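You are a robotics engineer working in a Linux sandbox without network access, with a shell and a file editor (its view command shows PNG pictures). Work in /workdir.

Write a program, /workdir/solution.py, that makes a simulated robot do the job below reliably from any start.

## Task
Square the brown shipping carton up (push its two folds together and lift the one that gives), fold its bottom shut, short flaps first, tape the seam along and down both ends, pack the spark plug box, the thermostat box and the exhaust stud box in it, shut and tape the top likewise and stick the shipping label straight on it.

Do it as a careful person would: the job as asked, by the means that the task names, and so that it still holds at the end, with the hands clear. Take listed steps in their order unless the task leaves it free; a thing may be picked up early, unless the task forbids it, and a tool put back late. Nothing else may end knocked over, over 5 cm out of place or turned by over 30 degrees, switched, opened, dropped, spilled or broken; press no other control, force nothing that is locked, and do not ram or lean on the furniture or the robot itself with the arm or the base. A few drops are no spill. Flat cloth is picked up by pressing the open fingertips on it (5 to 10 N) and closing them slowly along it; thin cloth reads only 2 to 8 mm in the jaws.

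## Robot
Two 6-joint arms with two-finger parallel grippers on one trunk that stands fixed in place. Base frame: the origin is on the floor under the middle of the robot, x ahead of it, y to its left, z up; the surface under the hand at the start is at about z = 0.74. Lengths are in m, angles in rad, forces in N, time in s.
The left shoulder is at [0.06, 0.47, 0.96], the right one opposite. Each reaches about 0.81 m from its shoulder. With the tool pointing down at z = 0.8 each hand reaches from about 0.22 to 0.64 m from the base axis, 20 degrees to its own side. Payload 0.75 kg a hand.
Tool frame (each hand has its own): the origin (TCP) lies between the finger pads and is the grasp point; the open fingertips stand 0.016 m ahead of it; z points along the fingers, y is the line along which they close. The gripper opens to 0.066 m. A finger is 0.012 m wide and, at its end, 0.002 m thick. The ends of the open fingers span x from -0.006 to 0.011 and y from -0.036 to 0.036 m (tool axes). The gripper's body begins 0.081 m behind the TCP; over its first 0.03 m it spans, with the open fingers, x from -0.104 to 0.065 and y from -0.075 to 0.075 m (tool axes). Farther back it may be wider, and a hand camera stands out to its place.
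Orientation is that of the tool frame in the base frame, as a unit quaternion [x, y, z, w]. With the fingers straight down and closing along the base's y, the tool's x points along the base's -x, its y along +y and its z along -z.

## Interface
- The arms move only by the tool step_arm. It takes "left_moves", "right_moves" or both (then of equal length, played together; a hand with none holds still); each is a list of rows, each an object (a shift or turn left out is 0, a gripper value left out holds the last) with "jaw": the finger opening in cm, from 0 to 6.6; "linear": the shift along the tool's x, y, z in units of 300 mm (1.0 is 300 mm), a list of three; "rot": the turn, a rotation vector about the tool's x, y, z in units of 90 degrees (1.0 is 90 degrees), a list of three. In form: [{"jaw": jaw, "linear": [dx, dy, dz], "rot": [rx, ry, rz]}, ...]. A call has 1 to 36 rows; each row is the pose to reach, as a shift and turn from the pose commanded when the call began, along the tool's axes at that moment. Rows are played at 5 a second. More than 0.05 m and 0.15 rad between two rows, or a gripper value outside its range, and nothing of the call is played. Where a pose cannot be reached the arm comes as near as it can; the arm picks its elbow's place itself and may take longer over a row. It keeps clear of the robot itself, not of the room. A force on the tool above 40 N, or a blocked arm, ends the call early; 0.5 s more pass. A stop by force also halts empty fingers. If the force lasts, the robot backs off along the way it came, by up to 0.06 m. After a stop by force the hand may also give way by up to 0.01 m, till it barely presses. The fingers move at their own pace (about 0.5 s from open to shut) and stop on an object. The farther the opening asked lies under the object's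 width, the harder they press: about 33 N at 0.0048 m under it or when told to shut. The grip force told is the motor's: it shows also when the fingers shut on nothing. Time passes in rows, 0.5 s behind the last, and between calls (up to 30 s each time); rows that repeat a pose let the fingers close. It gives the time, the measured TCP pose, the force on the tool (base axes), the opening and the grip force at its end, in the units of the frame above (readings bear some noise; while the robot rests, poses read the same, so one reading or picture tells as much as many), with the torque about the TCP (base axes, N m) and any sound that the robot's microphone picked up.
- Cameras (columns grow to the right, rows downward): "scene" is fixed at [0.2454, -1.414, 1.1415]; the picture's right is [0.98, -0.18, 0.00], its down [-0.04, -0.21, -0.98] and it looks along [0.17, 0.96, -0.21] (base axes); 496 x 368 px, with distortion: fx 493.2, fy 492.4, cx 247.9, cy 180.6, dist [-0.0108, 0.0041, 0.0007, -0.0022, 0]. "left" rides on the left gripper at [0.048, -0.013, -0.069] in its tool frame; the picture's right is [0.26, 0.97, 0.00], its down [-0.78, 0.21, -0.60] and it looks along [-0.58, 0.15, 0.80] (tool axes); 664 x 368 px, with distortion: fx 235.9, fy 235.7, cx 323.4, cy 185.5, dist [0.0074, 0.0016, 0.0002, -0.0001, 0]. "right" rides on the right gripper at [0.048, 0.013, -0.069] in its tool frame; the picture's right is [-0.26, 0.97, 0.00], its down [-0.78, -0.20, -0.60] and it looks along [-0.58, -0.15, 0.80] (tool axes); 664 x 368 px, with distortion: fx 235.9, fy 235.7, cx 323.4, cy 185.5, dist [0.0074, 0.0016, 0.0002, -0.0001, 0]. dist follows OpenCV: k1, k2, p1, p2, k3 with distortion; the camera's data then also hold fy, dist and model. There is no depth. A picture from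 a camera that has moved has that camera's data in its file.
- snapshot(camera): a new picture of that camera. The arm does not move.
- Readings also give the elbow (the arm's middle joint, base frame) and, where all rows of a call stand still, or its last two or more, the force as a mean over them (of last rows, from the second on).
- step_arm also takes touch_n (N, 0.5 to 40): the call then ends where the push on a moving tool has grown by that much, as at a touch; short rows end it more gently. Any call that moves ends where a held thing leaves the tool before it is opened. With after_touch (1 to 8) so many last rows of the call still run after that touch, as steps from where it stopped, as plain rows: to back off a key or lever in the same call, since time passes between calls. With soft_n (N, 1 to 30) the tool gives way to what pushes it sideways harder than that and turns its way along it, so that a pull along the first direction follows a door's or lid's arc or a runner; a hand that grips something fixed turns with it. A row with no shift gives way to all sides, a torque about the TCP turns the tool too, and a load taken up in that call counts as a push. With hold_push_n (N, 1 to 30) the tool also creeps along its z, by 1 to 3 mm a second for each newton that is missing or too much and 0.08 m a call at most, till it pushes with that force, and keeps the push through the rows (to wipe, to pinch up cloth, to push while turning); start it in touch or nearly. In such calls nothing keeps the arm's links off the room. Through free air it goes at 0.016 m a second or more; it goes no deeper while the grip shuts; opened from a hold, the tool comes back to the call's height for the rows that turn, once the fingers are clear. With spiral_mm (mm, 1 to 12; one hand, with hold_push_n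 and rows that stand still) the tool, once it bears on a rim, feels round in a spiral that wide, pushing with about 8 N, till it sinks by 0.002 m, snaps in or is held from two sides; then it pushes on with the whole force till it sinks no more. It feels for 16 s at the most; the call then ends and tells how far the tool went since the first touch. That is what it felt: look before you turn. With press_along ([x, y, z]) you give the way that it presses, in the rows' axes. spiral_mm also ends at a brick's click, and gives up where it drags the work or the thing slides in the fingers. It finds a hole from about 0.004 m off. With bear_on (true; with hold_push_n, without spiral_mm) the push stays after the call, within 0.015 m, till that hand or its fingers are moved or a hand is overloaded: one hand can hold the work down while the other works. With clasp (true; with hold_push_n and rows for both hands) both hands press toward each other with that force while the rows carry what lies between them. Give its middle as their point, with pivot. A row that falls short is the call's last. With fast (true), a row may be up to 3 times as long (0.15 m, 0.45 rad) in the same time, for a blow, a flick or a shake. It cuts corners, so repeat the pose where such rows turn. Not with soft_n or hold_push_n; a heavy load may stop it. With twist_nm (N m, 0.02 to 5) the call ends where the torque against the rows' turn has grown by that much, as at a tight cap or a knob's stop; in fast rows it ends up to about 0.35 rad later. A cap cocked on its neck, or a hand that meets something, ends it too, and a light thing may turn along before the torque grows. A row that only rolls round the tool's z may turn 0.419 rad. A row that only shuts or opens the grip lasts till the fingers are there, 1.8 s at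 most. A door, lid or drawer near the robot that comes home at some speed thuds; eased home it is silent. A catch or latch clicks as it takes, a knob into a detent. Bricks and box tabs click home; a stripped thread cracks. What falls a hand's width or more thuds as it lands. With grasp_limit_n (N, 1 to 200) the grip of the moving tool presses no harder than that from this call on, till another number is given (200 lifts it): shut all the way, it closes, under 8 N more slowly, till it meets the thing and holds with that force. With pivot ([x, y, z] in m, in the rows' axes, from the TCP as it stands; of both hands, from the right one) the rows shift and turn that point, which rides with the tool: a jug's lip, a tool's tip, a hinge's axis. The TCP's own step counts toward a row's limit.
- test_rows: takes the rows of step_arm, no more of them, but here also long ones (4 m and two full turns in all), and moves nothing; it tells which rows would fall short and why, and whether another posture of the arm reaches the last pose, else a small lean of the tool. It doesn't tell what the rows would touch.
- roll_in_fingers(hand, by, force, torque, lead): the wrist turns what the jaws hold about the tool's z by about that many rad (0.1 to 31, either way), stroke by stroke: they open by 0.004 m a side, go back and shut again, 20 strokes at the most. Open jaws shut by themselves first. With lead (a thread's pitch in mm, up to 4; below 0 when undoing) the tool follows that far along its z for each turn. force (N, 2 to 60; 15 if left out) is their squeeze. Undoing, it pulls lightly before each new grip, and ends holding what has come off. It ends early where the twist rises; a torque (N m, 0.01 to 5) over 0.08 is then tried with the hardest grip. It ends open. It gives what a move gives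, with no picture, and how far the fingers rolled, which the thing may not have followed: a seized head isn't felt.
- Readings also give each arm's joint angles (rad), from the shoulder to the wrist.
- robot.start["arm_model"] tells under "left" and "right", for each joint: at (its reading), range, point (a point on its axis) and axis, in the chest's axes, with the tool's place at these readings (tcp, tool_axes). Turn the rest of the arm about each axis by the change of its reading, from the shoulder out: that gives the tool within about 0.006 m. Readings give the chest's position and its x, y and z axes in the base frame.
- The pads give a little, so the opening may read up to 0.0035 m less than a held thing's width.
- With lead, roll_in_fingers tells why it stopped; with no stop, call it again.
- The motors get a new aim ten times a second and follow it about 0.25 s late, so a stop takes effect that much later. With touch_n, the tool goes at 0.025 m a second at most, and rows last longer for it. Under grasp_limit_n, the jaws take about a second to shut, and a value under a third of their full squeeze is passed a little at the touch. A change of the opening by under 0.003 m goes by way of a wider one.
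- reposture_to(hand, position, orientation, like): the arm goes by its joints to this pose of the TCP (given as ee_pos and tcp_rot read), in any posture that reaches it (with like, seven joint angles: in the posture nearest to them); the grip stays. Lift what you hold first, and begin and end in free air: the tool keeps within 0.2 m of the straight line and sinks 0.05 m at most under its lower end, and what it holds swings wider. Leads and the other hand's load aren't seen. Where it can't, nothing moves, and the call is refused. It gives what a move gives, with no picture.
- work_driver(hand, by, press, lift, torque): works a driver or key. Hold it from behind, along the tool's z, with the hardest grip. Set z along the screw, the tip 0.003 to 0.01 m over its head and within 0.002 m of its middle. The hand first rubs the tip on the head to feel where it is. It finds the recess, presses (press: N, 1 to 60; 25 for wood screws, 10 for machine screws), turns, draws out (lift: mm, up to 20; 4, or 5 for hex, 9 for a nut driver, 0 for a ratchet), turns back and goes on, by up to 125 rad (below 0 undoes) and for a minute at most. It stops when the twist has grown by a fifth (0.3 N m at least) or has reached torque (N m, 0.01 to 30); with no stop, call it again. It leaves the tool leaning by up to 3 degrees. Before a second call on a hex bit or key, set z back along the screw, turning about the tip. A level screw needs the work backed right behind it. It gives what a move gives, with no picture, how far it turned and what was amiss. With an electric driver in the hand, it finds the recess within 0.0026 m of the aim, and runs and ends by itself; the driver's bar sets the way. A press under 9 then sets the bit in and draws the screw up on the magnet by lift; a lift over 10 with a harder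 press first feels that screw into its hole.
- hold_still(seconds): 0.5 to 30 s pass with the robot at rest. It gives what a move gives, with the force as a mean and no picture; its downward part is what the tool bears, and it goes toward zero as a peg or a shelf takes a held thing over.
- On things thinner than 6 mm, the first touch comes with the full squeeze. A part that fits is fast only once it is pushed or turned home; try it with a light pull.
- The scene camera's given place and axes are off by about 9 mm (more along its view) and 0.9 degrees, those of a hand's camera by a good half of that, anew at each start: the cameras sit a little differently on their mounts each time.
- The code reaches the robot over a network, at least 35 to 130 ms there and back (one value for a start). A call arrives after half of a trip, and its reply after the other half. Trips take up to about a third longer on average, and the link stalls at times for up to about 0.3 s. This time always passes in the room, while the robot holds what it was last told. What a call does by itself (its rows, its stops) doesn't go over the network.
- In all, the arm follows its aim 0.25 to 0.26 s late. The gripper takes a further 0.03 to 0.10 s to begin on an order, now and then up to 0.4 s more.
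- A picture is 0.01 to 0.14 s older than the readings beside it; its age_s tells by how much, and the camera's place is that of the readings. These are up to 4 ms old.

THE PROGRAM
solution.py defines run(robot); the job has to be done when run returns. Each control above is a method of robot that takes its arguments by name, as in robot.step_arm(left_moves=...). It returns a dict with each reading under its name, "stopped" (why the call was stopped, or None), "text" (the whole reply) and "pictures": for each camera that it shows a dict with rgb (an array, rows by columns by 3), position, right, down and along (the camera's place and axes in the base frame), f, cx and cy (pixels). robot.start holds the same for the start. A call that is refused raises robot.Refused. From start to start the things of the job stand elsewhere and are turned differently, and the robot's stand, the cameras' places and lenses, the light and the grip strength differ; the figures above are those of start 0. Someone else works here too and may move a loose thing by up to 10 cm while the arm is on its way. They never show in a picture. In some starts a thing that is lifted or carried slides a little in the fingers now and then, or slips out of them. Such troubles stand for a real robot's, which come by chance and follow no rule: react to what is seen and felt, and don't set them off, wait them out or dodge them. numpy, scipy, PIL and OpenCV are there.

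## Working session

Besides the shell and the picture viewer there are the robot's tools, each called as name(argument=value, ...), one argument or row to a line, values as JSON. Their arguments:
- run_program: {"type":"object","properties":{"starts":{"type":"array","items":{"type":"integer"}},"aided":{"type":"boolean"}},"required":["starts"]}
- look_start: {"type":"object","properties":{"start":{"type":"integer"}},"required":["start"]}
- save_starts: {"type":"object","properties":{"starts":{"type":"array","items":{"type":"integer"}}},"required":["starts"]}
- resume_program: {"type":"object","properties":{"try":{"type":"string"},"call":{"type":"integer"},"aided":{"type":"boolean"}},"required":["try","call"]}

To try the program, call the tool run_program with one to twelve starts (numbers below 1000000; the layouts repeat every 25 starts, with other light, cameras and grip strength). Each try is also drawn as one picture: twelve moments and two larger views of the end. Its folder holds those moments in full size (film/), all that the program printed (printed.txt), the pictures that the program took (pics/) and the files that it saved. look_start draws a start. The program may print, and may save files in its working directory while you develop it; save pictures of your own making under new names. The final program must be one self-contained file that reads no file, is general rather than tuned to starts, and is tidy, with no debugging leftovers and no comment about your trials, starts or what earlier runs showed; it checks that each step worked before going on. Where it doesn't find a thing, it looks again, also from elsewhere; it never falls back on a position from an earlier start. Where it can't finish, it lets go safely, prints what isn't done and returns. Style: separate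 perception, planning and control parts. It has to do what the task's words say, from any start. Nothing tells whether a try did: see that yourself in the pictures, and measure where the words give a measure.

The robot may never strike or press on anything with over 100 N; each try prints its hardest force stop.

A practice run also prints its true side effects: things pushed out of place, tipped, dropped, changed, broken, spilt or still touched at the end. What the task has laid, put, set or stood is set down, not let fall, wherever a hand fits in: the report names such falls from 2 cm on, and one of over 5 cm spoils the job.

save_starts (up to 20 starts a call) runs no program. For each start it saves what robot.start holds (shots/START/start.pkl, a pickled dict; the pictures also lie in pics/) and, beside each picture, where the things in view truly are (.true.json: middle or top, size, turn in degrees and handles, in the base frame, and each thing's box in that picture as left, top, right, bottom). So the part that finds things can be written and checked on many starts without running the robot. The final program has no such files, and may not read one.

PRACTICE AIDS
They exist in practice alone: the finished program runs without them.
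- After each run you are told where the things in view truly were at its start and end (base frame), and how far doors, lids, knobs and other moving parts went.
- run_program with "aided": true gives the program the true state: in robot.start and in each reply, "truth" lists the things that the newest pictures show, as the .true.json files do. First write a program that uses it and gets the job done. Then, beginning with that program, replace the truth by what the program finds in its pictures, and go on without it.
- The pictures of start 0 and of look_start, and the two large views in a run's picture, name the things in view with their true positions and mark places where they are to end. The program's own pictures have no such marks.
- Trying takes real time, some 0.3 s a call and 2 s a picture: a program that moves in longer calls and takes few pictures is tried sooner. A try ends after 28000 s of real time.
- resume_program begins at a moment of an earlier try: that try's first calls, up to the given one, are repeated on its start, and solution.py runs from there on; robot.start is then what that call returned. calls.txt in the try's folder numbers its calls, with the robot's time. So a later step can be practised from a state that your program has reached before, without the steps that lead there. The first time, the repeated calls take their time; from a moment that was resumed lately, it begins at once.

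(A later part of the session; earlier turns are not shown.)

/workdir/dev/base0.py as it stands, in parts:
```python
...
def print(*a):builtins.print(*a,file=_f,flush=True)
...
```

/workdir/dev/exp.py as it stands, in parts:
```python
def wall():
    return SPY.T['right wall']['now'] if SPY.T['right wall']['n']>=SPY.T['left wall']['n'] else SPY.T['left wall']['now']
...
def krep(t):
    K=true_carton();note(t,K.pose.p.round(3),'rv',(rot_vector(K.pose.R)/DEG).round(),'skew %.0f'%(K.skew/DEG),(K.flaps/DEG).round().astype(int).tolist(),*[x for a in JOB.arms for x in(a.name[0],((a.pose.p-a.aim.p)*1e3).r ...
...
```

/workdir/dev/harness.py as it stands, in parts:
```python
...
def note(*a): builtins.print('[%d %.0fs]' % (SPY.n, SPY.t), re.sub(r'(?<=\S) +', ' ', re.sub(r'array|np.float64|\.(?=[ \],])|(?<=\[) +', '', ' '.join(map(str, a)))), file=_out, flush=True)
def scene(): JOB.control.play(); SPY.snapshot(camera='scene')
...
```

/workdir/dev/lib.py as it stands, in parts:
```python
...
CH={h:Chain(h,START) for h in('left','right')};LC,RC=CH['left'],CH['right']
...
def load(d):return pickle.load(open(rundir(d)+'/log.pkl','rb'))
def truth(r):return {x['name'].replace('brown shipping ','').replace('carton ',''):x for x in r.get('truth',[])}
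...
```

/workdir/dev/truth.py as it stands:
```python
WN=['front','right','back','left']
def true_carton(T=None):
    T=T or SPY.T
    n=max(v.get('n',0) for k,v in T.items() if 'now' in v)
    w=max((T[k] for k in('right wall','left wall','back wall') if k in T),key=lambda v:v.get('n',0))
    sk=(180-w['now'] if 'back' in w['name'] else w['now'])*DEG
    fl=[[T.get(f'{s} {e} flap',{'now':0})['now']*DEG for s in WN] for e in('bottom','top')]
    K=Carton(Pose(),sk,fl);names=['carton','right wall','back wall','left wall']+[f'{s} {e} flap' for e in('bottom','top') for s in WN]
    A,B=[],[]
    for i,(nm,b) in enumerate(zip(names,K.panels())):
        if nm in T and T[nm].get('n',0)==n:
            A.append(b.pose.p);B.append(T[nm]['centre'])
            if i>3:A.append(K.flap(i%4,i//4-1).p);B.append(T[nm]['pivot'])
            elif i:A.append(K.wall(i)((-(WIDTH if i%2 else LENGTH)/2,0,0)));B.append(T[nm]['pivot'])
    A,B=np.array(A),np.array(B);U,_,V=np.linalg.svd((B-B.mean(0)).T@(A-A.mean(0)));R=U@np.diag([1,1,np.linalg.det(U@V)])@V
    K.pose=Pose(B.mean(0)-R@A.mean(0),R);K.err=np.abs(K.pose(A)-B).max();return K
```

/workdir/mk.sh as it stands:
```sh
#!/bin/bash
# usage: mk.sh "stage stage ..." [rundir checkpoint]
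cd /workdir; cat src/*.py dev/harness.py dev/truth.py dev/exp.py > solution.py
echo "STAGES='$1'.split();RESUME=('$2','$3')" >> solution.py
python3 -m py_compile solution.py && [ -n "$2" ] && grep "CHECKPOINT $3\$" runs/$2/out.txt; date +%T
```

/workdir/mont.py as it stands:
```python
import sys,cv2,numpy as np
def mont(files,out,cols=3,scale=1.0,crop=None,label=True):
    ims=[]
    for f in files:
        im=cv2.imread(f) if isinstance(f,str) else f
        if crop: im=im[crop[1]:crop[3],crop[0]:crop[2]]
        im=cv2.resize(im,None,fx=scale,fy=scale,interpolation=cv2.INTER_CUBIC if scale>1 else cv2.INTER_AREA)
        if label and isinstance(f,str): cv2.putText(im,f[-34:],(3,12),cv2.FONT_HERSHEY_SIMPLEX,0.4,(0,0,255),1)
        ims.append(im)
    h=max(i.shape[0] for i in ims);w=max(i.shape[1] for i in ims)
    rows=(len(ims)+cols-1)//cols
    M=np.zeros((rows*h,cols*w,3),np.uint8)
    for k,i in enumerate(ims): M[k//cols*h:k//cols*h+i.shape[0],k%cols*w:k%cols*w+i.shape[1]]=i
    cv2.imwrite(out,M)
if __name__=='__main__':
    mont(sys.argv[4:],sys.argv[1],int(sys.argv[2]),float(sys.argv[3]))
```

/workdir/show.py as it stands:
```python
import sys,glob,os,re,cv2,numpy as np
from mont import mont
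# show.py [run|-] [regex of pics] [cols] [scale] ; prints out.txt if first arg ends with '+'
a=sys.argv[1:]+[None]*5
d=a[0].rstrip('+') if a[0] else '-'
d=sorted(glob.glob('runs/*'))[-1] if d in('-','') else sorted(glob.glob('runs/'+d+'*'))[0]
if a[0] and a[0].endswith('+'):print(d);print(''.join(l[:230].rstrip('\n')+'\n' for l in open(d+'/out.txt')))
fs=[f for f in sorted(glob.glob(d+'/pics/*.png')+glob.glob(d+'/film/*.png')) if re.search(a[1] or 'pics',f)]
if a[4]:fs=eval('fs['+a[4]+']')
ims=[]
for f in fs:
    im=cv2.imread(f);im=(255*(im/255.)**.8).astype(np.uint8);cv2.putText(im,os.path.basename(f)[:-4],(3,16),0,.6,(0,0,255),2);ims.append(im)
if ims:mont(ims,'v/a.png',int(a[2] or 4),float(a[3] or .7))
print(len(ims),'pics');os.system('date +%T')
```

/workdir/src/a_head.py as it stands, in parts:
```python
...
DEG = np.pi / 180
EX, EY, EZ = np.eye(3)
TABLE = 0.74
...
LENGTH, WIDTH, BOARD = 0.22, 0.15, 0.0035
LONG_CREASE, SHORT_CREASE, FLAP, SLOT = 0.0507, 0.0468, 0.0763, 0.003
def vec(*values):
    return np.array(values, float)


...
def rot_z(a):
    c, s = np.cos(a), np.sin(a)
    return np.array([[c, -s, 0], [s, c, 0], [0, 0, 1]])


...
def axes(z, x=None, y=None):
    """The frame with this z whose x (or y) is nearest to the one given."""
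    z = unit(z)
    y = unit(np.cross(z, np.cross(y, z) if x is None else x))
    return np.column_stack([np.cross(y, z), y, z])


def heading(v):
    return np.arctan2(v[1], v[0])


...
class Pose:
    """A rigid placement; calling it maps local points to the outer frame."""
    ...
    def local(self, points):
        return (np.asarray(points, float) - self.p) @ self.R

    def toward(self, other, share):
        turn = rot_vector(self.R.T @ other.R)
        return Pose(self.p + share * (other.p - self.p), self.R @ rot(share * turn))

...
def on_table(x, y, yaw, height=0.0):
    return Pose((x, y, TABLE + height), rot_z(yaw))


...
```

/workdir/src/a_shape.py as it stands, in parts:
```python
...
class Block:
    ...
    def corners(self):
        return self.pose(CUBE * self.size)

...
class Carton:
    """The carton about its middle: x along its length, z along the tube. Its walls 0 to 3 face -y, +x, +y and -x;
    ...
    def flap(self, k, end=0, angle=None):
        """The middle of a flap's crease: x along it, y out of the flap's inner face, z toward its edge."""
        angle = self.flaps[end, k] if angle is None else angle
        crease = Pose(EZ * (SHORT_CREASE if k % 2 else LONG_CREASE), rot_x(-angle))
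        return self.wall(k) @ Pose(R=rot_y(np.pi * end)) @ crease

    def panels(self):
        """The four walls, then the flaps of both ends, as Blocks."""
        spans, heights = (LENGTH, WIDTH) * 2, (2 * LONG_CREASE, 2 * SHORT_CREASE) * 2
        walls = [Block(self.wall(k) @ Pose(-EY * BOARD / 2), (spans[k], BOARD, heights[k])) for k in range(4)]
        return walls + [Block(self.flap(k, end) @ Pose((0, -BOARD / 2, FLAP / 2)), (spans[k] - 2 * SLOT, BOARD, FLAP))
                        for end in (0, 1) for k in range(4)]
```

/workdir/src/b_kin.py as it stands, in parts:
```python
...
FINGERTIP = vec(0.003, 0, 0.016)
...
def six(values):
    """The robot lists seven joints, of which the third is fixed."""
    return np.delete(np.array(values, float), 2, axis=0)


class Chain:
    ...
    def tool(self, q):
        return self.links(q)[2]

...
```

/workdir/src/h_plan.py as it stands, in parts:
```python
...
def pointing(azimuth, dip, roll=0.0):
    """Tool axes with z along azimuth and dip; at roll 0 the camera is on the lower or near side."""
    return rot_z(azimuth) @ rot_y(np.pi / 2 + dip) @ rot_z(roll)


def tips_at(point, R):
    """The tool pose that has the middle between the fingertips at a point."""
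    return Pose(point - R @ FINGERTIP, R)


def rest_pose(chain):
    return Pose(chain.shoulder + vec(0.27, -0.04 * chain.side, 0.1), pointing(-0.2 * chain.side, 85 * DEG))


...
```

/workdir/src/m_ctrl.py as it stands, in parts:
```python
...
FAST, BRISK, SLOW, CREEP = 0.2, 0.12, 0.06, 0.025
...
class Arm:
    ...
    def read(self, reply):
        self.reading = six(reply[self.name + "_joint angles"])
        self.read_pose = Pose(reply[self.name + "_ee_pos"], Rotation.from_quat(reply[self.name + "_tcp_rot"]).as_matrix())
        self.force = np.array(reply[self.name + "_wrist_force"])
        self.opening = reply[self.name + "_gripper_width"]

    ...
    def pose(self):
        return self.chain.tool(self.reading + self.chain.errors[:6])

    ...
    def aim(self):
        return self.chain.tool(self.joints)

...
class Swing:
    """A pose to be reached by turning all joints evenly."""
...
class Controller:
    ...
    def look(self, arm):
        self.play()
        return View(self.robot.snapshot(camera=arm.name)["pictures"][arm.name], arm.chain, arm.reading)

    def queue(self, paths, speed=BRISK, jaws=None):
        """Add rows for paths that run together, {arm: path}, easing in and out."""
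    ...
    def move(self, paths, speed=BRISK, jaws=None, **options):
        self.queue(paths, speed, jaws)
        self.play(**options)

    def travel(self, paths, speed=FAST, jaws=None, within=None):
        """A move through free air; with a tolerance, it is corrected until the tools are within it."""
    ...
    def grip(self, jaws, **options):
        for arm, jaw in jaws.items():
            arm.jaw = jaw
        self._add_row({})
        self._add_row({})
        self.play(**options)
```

resume_program(
  try="022_start14",
  call=63,
  aided=true,
)

```text
start 14: the program ran to its end; ended at 141 s after 19 calls; force stops 0; side effects: none; picture: runs/023_start14/film.png
truly, at the start (base frame, m): brown shipping carton middle [0.38, -0.102, 0.742], turned -72.0 degrees; spark plug box middle [0.412, 0.134, 0.76], turned -172.0 degrees; brown shipping carton inside top [0.338, -0.117, 0.818], turned -72.0 degrees; thermostat box middle [0.337, 0.244, 0.76], turned -13.0 degrees; exhaust stud box middle [0.561, 0.061, 0.755], turned 36.0 degrees; shipping label middle [0.55, 0.197, 0.815], turned -88.0 degrees; brown shipping carton left wall middle [0.369, -0.069, 0.748], turned to 2.0 degrees (shut 90.0, open 0.0); brown shipping carton left bottom flap middle [0.288, -0.096, 0.748], turned to 0.0 degrees (shut 90.0, open 0.0); brown shipping carton front bottom flap middle [0.296, -0.131, 0.742], turned to 0.0 degrees (shut 90.0, open 0.0); brown shipping carton left top flap middle [0.449, -0.042, 0.748], turned to 0.0 degrees (shut 90.0, open 0.0); brown shipping carton front top flap middle [0.464, -0.074, 0.742], turned to 0.0 degrees (shut 90.0, open 0.0); brown shipping carton back wall middle [0.427, -0.245, 0.751], turned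 to 178.0 degrees (shut 90.0, open 0.0); brown shipping carton back bottom flap middle [0.343, -0.273, 0.751], turned to 0.0 degrees (shut 90.0, open 0.0); brown shipping carton back top flap middle [0.512, -0.216, 0.751], turned to 0.0 degrees (shut 90.0, open 0.0); brown shipping carton right wall middle [0.439, -0.278, 0.744], turned to 2.0 degrees (shut 90.0, open 0.0); brown shipping carton right bottom flap middle [0.358, -0.305, 0.744], turned to -0.0 degrees (shut 90.0, open 0.0)
truly, at the end (base frame, m): brown shipping carton middle [0.406, -0.062, 0.742], turned -73.0 degrees; brown shipping carton inside top [0.363, -0.075, 0.818], turned -73.0 degrees; thermostat box middle [0.337, 0.244, 0.76], turned -13.0 degrees; exhaust stud box middle [0.561, 0.061, 0.755], turned 36.0 degrees; brown shipping carton right wall middle [0.446, -0.19, 0.815], turned to 72.2 degrees (shut 90.0, open 0.0); brown shipping carton left wall middle [0.38, 0.023, 0.816], turned to 72.2 degrees (shut 90.0, open 0.0); brown shipping carton left top flap middle [0.461, 0.048, 0.816], turned to 0.0 degrees (shut 90.0, open 0.0); brown shipping carton right bottom flap middle [0.364, -0.215, 0.814], turned to -0.0 degrees (shut 90.0, open 0.0); brown shipping carton right top flap middle [0.527, -0.166, 0.814], turned to -0.0 degrees (shut 90.0, open 0.0); brown shipping carton left bottom flap middle [0.299, -0.002, 0.816], turned to 0.0 degrees (shut 90.0, open 0.0); brown shipping carton back wall middle [0.419, -0.105, 0.888], turned to 107.8 degrees (shut 90.0, open 0.0); brown shipping carton back bottom flap middle [0.335, -0.131, 0.888], turned to 0.0 degrees (shut 90.0, open 0.0); brown shipping carton back top flap middle [0.504, -0.079, 0.888], turned to 0.0 degrees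 (shut 90.0, open 0.0); brown shipping carton front top flap middle [0.491, -0.036, 0.742], turned to 0.2 degrees (shut 90.0, open 0.0); brown shipping carton front bottom flap middle [0.321, -0.088, 0.742], turned to 0.4 degrees (shut 90.0, open 0.0); red tape gun middle [0.404, -0.486, 0.769], turned 10.0 degrees
truly, parts that move: brown shipping carton left wall turns from 90 (shut) to 0 (open) degrees: 2 at the start, 2 to 132 on the way, 72.2 at the end; brown shipping carton left bottom flap turns from 90 (shut) to 0 (open) degrees: 0 at the start, 0 to 0 on the way, 0 at the end; brown shipping carton front bottom flap turns from 90 (shut) to 0 (open) degrees: 0 at the start, 0 to 0.4 on the way, 0.4 at the end; brown shipping carton left top flap turns from 90 (shut) to 0 (open) degrees: 0 at the start, 0 to 0 on the way, 0 at the end; brown shipping carton front top flap turns from 90 (shut) to 0 (open) degrees: 0 at the start, 0 to 0.2 on the way, 0.2 at the end; brown shipping carton back wall turns from 90 (shut) to 0 (open) degrees: 178 at the start, 48 to 178 on the way, 107.8 at the end; brown shipping carton back bottom flap turns from 90 (shut) to 0 (open) degrees: 0 at the start, 0 to 0 on the way, 0 at the end; brown shipping carton back top flap turns from 90 (shut) to 0 (open) degrees: 0 at the start, 0 to 0 on the way, 0 at the end
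ck stand1 82
```

```bash
cd /workdir && python3 show.py -+ 'pics' 4 0.75
```

```text
22:48:07
runs/023_start14
[65 122s] near [0.397 -0.149 0.815] rv [77 -55 -55] skew 72 [[0, 0, 0, 0], [0, 0, 0, 0]] l [0 1 1] [-6 10 8] r [1 -0 0] [4 -1 5]
[66 124s] clasp [0.399 -0.152 0.825] rv [74 -58 -51] skew 67 [[0, 0, 0, 0], [0, 0, 0, 0]] l [1 -0 2] [-9 13 6] r [0 -3 -2] [18 -1 -9]
[67 125s] clasp [0.401 -0.156 0.837] rv [70 -62 -45] skew 54 [[0, 0, 0, 0], [0, 0, 0, 0]] l [1 -0 2] [-8 13 7] r [0 -2 -2] [17 -1 -9]
[68 126s] clasp [0.402 -0.159 0.843] rv [67 -65 -41] skew 44 [[0, 0, 0, 0], [0, 0, 0, 0]] l [1 0 1] [-7 10 9] r [-0 -1 -1] [18 -1 -9]
[72 128s] lift [0.4 -0.154 0.853] rv [65 -66 -40] skew 53 [[0, 0, 0, 0], [0, 0, 0, 0]] l [-0 2 -12] [7 -10 -11] r [-0 -1 -2] [0 0 -8]
[73 130s] turn [0.404 -0.13 0.86 ] rv [63 -67 -38] skew 69 [[0, 0, 0, 0], [0, 0, 0, 0]] l [-1 1 -11] [2 -3 -9] r [0 -1 0] [-16 -2 3]
[75 133s] turn [0.413 -0.109 0.86 ] rv [64 -66 -36] skew 70 [[0, 0, 0, 0], [0, 0, 0, 0]] l [-0 -1 1] [3 -2 4] r [-0 -2 -0] [3 -3 4]
[77 136s] turn [0.416 -0.085 0.846] rv [69 -62 -43] skew 76 [[0, 0, 0, 0], [0, 0, 0, 0]] l [1 -0 4] [3 1 6] r [4 -6 2] [6 -6 4]
[79 138s] down [0.419 -0.084 0.837] rv [72 -59 -46] skew 80 [[0, 0, 0, 0], [0, 0, 0, 0]] l [2 1 7] [-13 14 11] r [9 -6 4] [-9 -11 9]
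[80 139s] free [0.413 -0.084 0.815] rv [77 -57 -57] skew 72 [[0, 0, 0, 0], [0, 0, 0, 0]] l [-1 -1 -7] [9 -6 -12] r [-1 3 1] [9 2 -9]
[81 139s] cpu 0.5
[82 141s] CHECKPOINT stand1

7 pics
```

View /workdir/v/a.png

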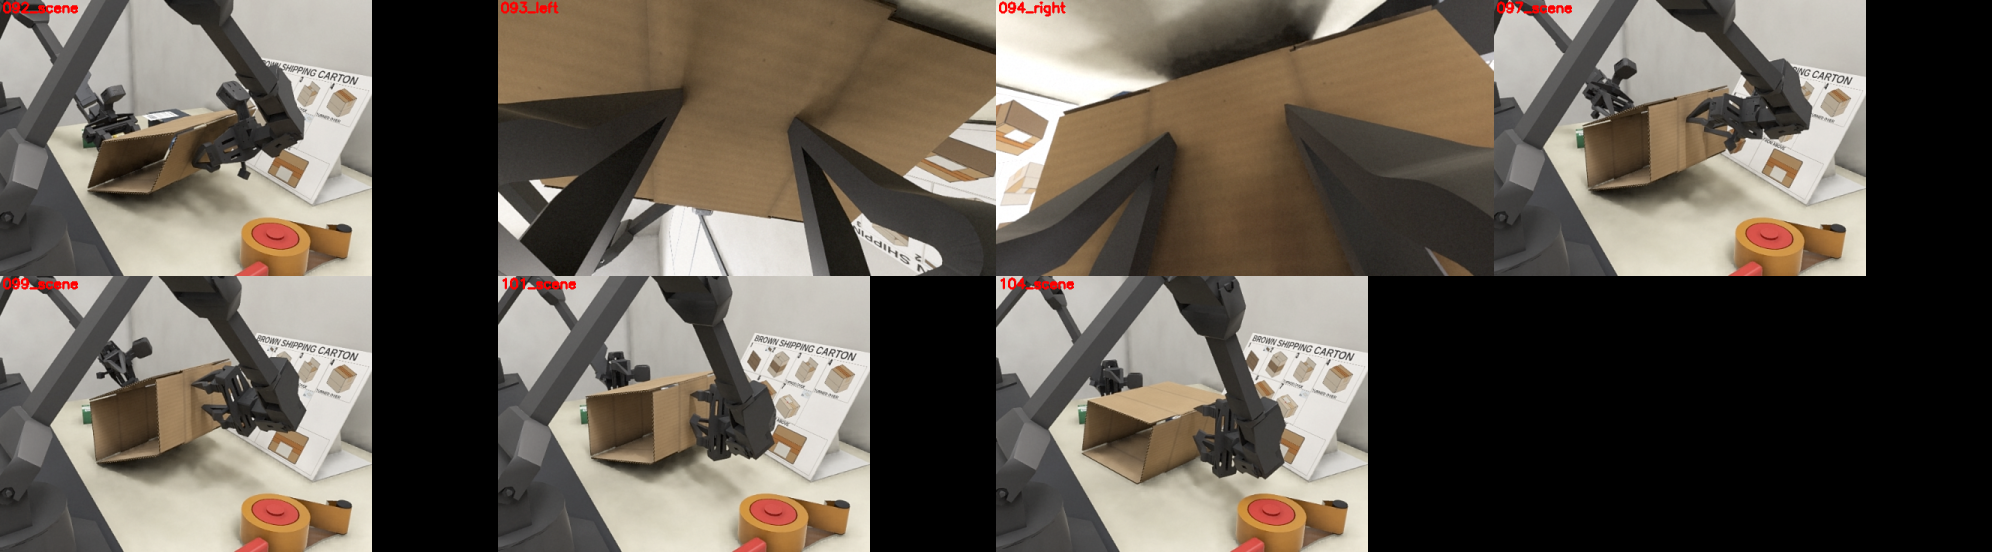

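```bash
cd /workdir && cat >> dev/lib.py <<'EOF'
def steps(d):
    T={}
    for e in load(d):
        T={**T,**{k:dict(x,n=e['n']) for k,x in truth(e['r']).items()}};e['T']=T
        e['tool']={h:CH[h].tool(six(e['state'][h+'_joint angles'])+e['errors'][h][:6]) for h in CH}
        yield e
EOF
python3 - <<'EOF'
exec(open('/workdir/dev/lib.py').read())
for e in steps('023'):
    if e['kind']!='step_arm':continue
    K=true_carton(e['T']);print(e['n'],round(K.skew/DEG),'%.4f'%K.err,*[(K.wall(k).local(e['tool'][h]((.004,y,.016)))*1e3).round() for h,k in(('left',3),('right',1)) for y in(-.031,.031)],[e['tool'][h].p.round(3) for h in CH])
EOF
```

```text
64 72 0.0021 [-43. -97.  32.] [-43. -97. -30.] [106. -55. -30.] [107. -55.  32.] [array([0.331, 0.04 , 0.898]), array([ 0.464, -0.345,  0.91 ])]
65 72 0.0021 [ 17. -18.  31.] [ 17. -18. -31.] [ 32. -20. -32.] [ 33. -20.  30.] [array([ 0.351, -0.012,  0.816]), array([ 0.447, -0.291,  0.851])]
66 67 0.0021 [18. -6. 31.] [ 17.  -6. -31.] [ 10. -11. -29.] [ 10. -11.  33.] [array([ 0.356, -0.027,  0.812]), array([ 0.442, -0.28 ,  0.853])]
67 54 0.0020 [17. -6. 30.] [ 17.  -5. -32.] [-14. -12. -29.] [-14. -12.  33.] [array([ 0.358, -0.032,  0.81 ]), array([ 0.44 , -0.274,  0.855])]
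68 44 0.0022 [18. -5. 30.] [ 17.  -4. -32.] [-27. -12. -28.] [-28. -11.  34.] [array([ 0.36 , -0.037,  0.808]), array([ 0.437, -0.268,  0.858])]
72 53 0.0021 [15. -6. 31.] [ 15.  -5. -31.] [-22. -11. -29.] [-21. -11.  33.] [array([ 0.359, -0.035,  0.814]), array([ 0.437, -0.267,  0.877])]
73 69 0.0020 [-68. -10.  27.] [-37.  -7. -26.] [ -2. -11. -30.] [28. -8. 24.] [array([ 0.369, -0.011,  0.88 ]), array([ 0.451, -0.246,  0.922])]
75 70 0.0022 [-119.   -9.   10.] [-65.  -7. -21.] [-8. -9. -8.] [46. -7. 22.] [array([0.381, 0.015, 0.914]), array([ 0.453, -0.228,  0.924])]
77 76 0.0023 [-104.   -6.  -15.] [-42.  -6. -15.] [-16.  -8.   9.] [46. -8.  9.] [array([0.395, 0.042, 0.891]), array([ 0.451, -0.212,  0.889])]
79 80 0.0019 [-86.  -6. -15.] [-24.  -5. -14.] [-16.  -8.   9.] [46. -8.  9.] [array([0.396, 0.043, 0.874]), array([ 0.456, -0.213,  0.871])]
80 72 0.0021 [-61. -60. -21.] [ -1. -42. -20.] [ 32. -28.  14.] [91. -9. 13.] [array([0.393, 0.081, 0.86 ]), array([ 0.447, -0.243,  0.868])]
```

```bash
cd /workdir && cat >> dev/exp.py <<'EOF'
def pinch(K,k,end,x,depth,slant,angle):
    F=K.flap(k,end,angle);R=axes(vec(np.sin(slant),0,-np.cos(slant)),x=-EX)
    return F@tips_at(vec(x,-BOARD/2,FLAP-depth),R)
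def stand2(J):
    c=J.control;L,R=J.arms;K0=true_carton()
    def hold(K,a):return pinch(K,2,0,-.025,.033,40*DEG,a*DEG)
    P=hold(K0,-12)
    c.travel({R:Swing(P-.06*P.R[:,2]+.06*EZ),L:Swing(rest_pose(L.chain))},jaws={R:.04})
    c.queue({R:P-.06*P.R[:,2]-.005*EZ});c.travel({R:P},SLOW,within=.002);krep('near');scene()
    c.grip({R:0});krep('pinched');note(R.opening)
    P0=K0.pose;P1=on_table(.40,-.08,-90*DEG,.127)
    def at(s):
        K=Carton(P0.toward(P1,s),K0.skew);low=min(b.corners[:,2].min() for b in K.panels())
        K.pose=K.pose+(TABLE+.012*min(1,s*2)-low)*EZ;return hold(K,-12*max(0,1-4*s))
    for k in range(2):c.move({R:lambda s:at((k+s)/2)},BRISK);krep('turn');scene()
    c.move({R:R.aim-.013*EZ},CREEP);krep('down')
    c.grip({R:.04});c.move({R:R.aim-.08*R.aim.R[:,2]});krep('free');scene()
def short1(J):
    c=J.control;L,R=J.arms;K0=true_carton();WK={L:3,R:1};J.K=K0
    def hand(a,ang,r=.06,gap=0,dip=50,y=0):
        K=Carton(K0.pose@Pose(R=rot_z(np.interp(ang,[0,70],[0,-.32*(np.pi/2-K0.skew)]))),np.interp(ang,[0,70],[K0.skew,np.pi/2]));W=K.wall(WK[a])
        return Pose(K.flap(WK[a],0,ang*DEG)((y,-BOARD-.005-gap,r))-pointing(heading(W.R[:,1]),dip*DEG)@FINGERTIP,pointing(heading(W.R[:,1]),dip*DEG))
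    dip=lambda ang:np.interp(ang,[0,90,120],[35,50,55])
    c.travel({a:Swing(hand(a,0,gap=.04,dip=35)+.02*EZ) for a in J.arms},jaws={L:.06,R:.06})
    c.travel({a:hand(a,0,gap=.008,dip=35) for a in J.arms},SLOW,within=.002)
    A=[0,30,60,90,20,115,30]
    for p,q in zip(A,A[1:]):
        c.move({a:(lambda s,a=a:hand(a,p+s*(q-p),dip=dip(p+s*(q-p)))) for a in J.arms},SLOW);krep(q)
        if q in(90,20,115):scene()
    scene();c.look(L);c.look(R)
EOF
./mk.sh "over5 stand2 short1" 022_start14 over5; Q=1 python3 dev/dry.py
```

```text
[63 116s] CHECKPOINT over5
22:49:07
 in reach
    raise Failure(f"the {self.name} arm cannot reach {np.round(pose.p, 3)}")
sol.Failure: the right arm cannot reach [ 0.365 -0.195  1.006]

):
  File "/workdir/solution.py", line 971, in run
    (getattr(JOB, name) if hasattr(JOB, name) else lambda: globals()[name](JOB))()
  File "/workdir/solution.py", line 971, in <lambda>
    (getattr(JOB, name) if hasattr(JOB, name) else lambda: globals()[name](JOB))()
  File "/workdir/solution.py", line 1109, in stand2
    for k in range(2):c.move({R:lambda s:at((k+s)/2)},BRISK);krep('turn');scene()
  File "/workdir/solution.py", line 856, in move
    self.queue(paths, speed, jaws)
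  File "/workdir/solution.py", line 813, in queue
    joints = np.([track(share) for share in shares])
  File "/workdir/solution.py", line 760, in <lambda>
    return lambda share: self.reach(path(share), np.sign(first[4]))
  File "/workdir/solution.py", line 765, in reach
    raise Failure(f"the {self.name} arm cannot reach {np.round(pose.p, 3)}")
sol.Failure: the right arm cannot reach [0.365 -0.195 1.006]

64 [  8 -20 110   0  84  -3] [  5 -14 166 118  66 123]
65 [  8 -20 110   0  84  -3] [ 22  17 159 142  77 101]
67 [  8 -20 110   0  84  -3] [ 22  17 159 142  77 101]
```

```bash
cd /workdir && ls && wc -l src/* dev/* && cat mk.sh && cat src/a_head.py src/a_shape.py
```

```text
__pycache__
dev
mk.sh
mont.py
pics
runs
shots
show.py
solution.py
src
start0
tab.py
v
  119 src/a_head.py
   44 src/a_shape.py
   70 src/b_kin.py
  173 src/c_view.py
  137 src/d_calib.py
   74 src/e_things.py
   62 src/h_plan.py
  201 src/m_ctrl.py
   36 src/p_job.py
   21 dev/an.py
   71 dev/base0.py
   29 dev/cal1.py
   18 dev/cal2.py
   29 dev/col.py
   23 dev/dry.py
   20 dev/e1.py
   18 dev/e2.py
   17 dev/e3.py
  131 dev/exp.py
   35 dev/fing.py
   50 dev/fit0.py
   61 dev/harness.py
   22 dev/ident.py
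   13 dev/ident2.py
   34 dev/kin.py
   47 dev/lib.py
   96 dev/old1.py
   23 dev/t1.py
   17 dev/t2.py
   11 dev/t3.py
   14 dev/t4.py
   16 dev/truth.py
 1732 total
#!/bin/bash
# usage: mk.sh "stage stage ..." [rundir checkpoint]
cd /workdir; cat src/*.py dev/harness.py dev/truth.py dev/exp.py > solution.py
echo "STAGES='$1'.split();RESUME=('$2','$3')" >> solution.py
python3 -m py_compile solution.py && [ -n "$2" ] && grep "CHECKPOINT $3\$" runs/$2/out.txt; date +%T
"""Erect, tape, pack, close and label a shipping carton with two arms.

Parts: geometry and kinematics, perception, planning, control, and the job's steps.
Lengths are in metres and angles in radians, in the robot's base frame.
"""
import cv2
import numpy as np
from scipy.optimize import least_squares
from scipy.spatial.transform import Rotation

# =============================================================================
# Geometry
# =============================================================================

DEG = np.pi / 180
EX, EY, EZ = np.eye(3)
TABLE = 0.74

# The carton: inside length and width, board, the creases' distance from its middle, flaps.
LENGTH, WIDTH, BOARD = 0.22, 0.15, 0.0035
LONG_CREASE, SHORT_CREASE, FLAP, SLOT = 0.0507, 0.0468, 0.0763, 0.003


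def vec(*values):
    return np.array(values, float)


def unit(v):
    v = np.asarray(v, float)
    return v / np.linalg.norm(v)


def wrap(angle, period=2 * np.pi):
    return (angle + period / 2) % period - period / 2


def rot_x(a):
    c, s = np.cos(a), np.sin(a)
    return np.array([[1, 0, 0], [0, c, -s], [0, s, c]])


def rot_y(a):
    c, s = np.cos(a), np.sin(a)
    return np.array([[c, 0, s], [0, 1, 0], [-s, 0, c]])


def rot_z(a):
    c, s = np.cos(a), np.sin(a)
    return np.array([[c, -s, 0], [s, c, 0], [0, 0, 1]])


def rot(vector):
    return cv2.Rodrigues(np.array(vector, float))[0]


def rot_vector(matrix):
    return Rotation.from_matrix(matrix).as_rotvec()


def axes(z, x=None, y=None):
    """The frame with this z whose x (or y) is nearest to the one given."""
    z = unit(z)
    y = unit(np.cross(z, np.cross(y, z) if x is None else x))
    return np.column_stack([np.cross(y, z), y, z])


def heading(v):
    return np.arctan2(v[1], v[0])


def direction(azimuth, dip=0.0):
    return vec(np.cos(azimuth) * np.cos(dip), np.sin(azimuth) * np.cos(dip), -np.sin(dip))


class Pose:
    """A rigid placement; calling it maps local points to the outer frame."""

    def __init__(self, p=(0, 0, 0), R=None):
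        self.p = np.array(p, float)
        self.R = np.eye(3) if R is None else R

    def __call__(self, points):
        return np.asarray(points, float) @ self.R.T + self.p

    def __matmul__(self, other):
        return Pose(self(other.p), self.R @ other.R)

    def __add__(self, shift):
        return Pose(self.p + shift, self.R)

    def __sub__(self, shift):
        return Pose(self.p - shift, self.R)

    def inverse(self):
        return Pose(-self.p @ self.R, self.R.T)

    def local(self, points):
        return (np.asarray(points, float) - self.p) @ self.R

    def toward(self, other, share):
        turn = rot_vector(self.R.T @ other.R)
        return Pose(self.p + share * (other.p - self.p), self.R @ rot(share * turn))

    def gap(self, other):
        cosine = (np.trace(self.R.T @ other.R) - 1) / 2
        return np.linalg.norm(other.p - self.p), np.arccos(np.clip(cosine, -1, 1))

    @property
    def yaw(self):
        return heading(self.R[:, 0])


def on_table(x, y, yaw, height=0.0):
    return Pose((x, y, TABLE + height), rot_z(yaw))


class Failure(Exception):
    """A step of the job could not be done."""


CUBE = np.mgrid[0:2, 0:2, 0:2].reshape(3, -1).T - 0.5


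class Block:
    """A cuboid: the pose of its middle and its size."""

    def __init__(self, pose, size):
        self.pose, self.size = pose, np.array(size, float)

    @property
    def corners(self):
        return self.pose(CUBE * self.size)

    def distance(self, points):
        out = np.abs(self.pose.local(points)) - self.size / 2
        return np.linalg.norm(np.maximum(out, 0), axis=-1) + np.minimum(out.max(-1), 0)


class Carton:
    """The carton about its middle: x along its length, z along the tube. Its walls 0 to 3 face -y, +x, +y and -x;
    skew is the angle between the first two, and flaps holds the folding angles at the +z end and at the -z end."""

    def __init__(self, pose, skew=np.pi / 2, flaps=np.zeros((2, 4))):
        self.pose, self.skew, self.flaps = pose, skew, np.array(flaps, float)

    def wall(self, k):
        """The middle of a wall's inner face: x along it, y inward, z along the tube."""
        across = vec(np.cos(self.skew), np.sin(self.skew), 0)
        middle = (-across * WIDTH, EX * LENGTH, across * WIDTH, -EX * LENGTH)[k] / 2
        return self.pose @ Pose(middle, rot_z(k // 2 * np.pi + k % 2 * self.skew))

    def flap(self, k, end=0, angle=None):
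        """The middle of a flap's crease: x along it, y out of the flap's inner face, z toward its edge."""
        angle = self.flaps[end, k] if angle is None else angle
        crease = Pose(EZ * (SHORT_CREASE if k % 2 else LONG_CREASE), rot_x(-angle))
        return self.wall(k) @ Pose(R=rot_y(np.pi * end)) @ crease

    def panels(self):
        """The four walls, then the flaps of both ends, as Blocks."""
        spans, heights = (LENGTH, WIDTH) * 2, (2 * LONG_CREASE, 2 * SHORT_CREASE) * 2
        walls = [Block(self.wall(k) @ Pose(-EY * BOARD / 2), (spans[k], BOARD, heights[k])) for k in range(4)]
        return walls + [Block(self.flap(k, end) @ Pose((0, -BOARD / 2, FLAP / 2)), (spans[k] - 2 * SLOT, BOARD, FLAP))
                        for end in (0, 1) for k in range(4)]
```

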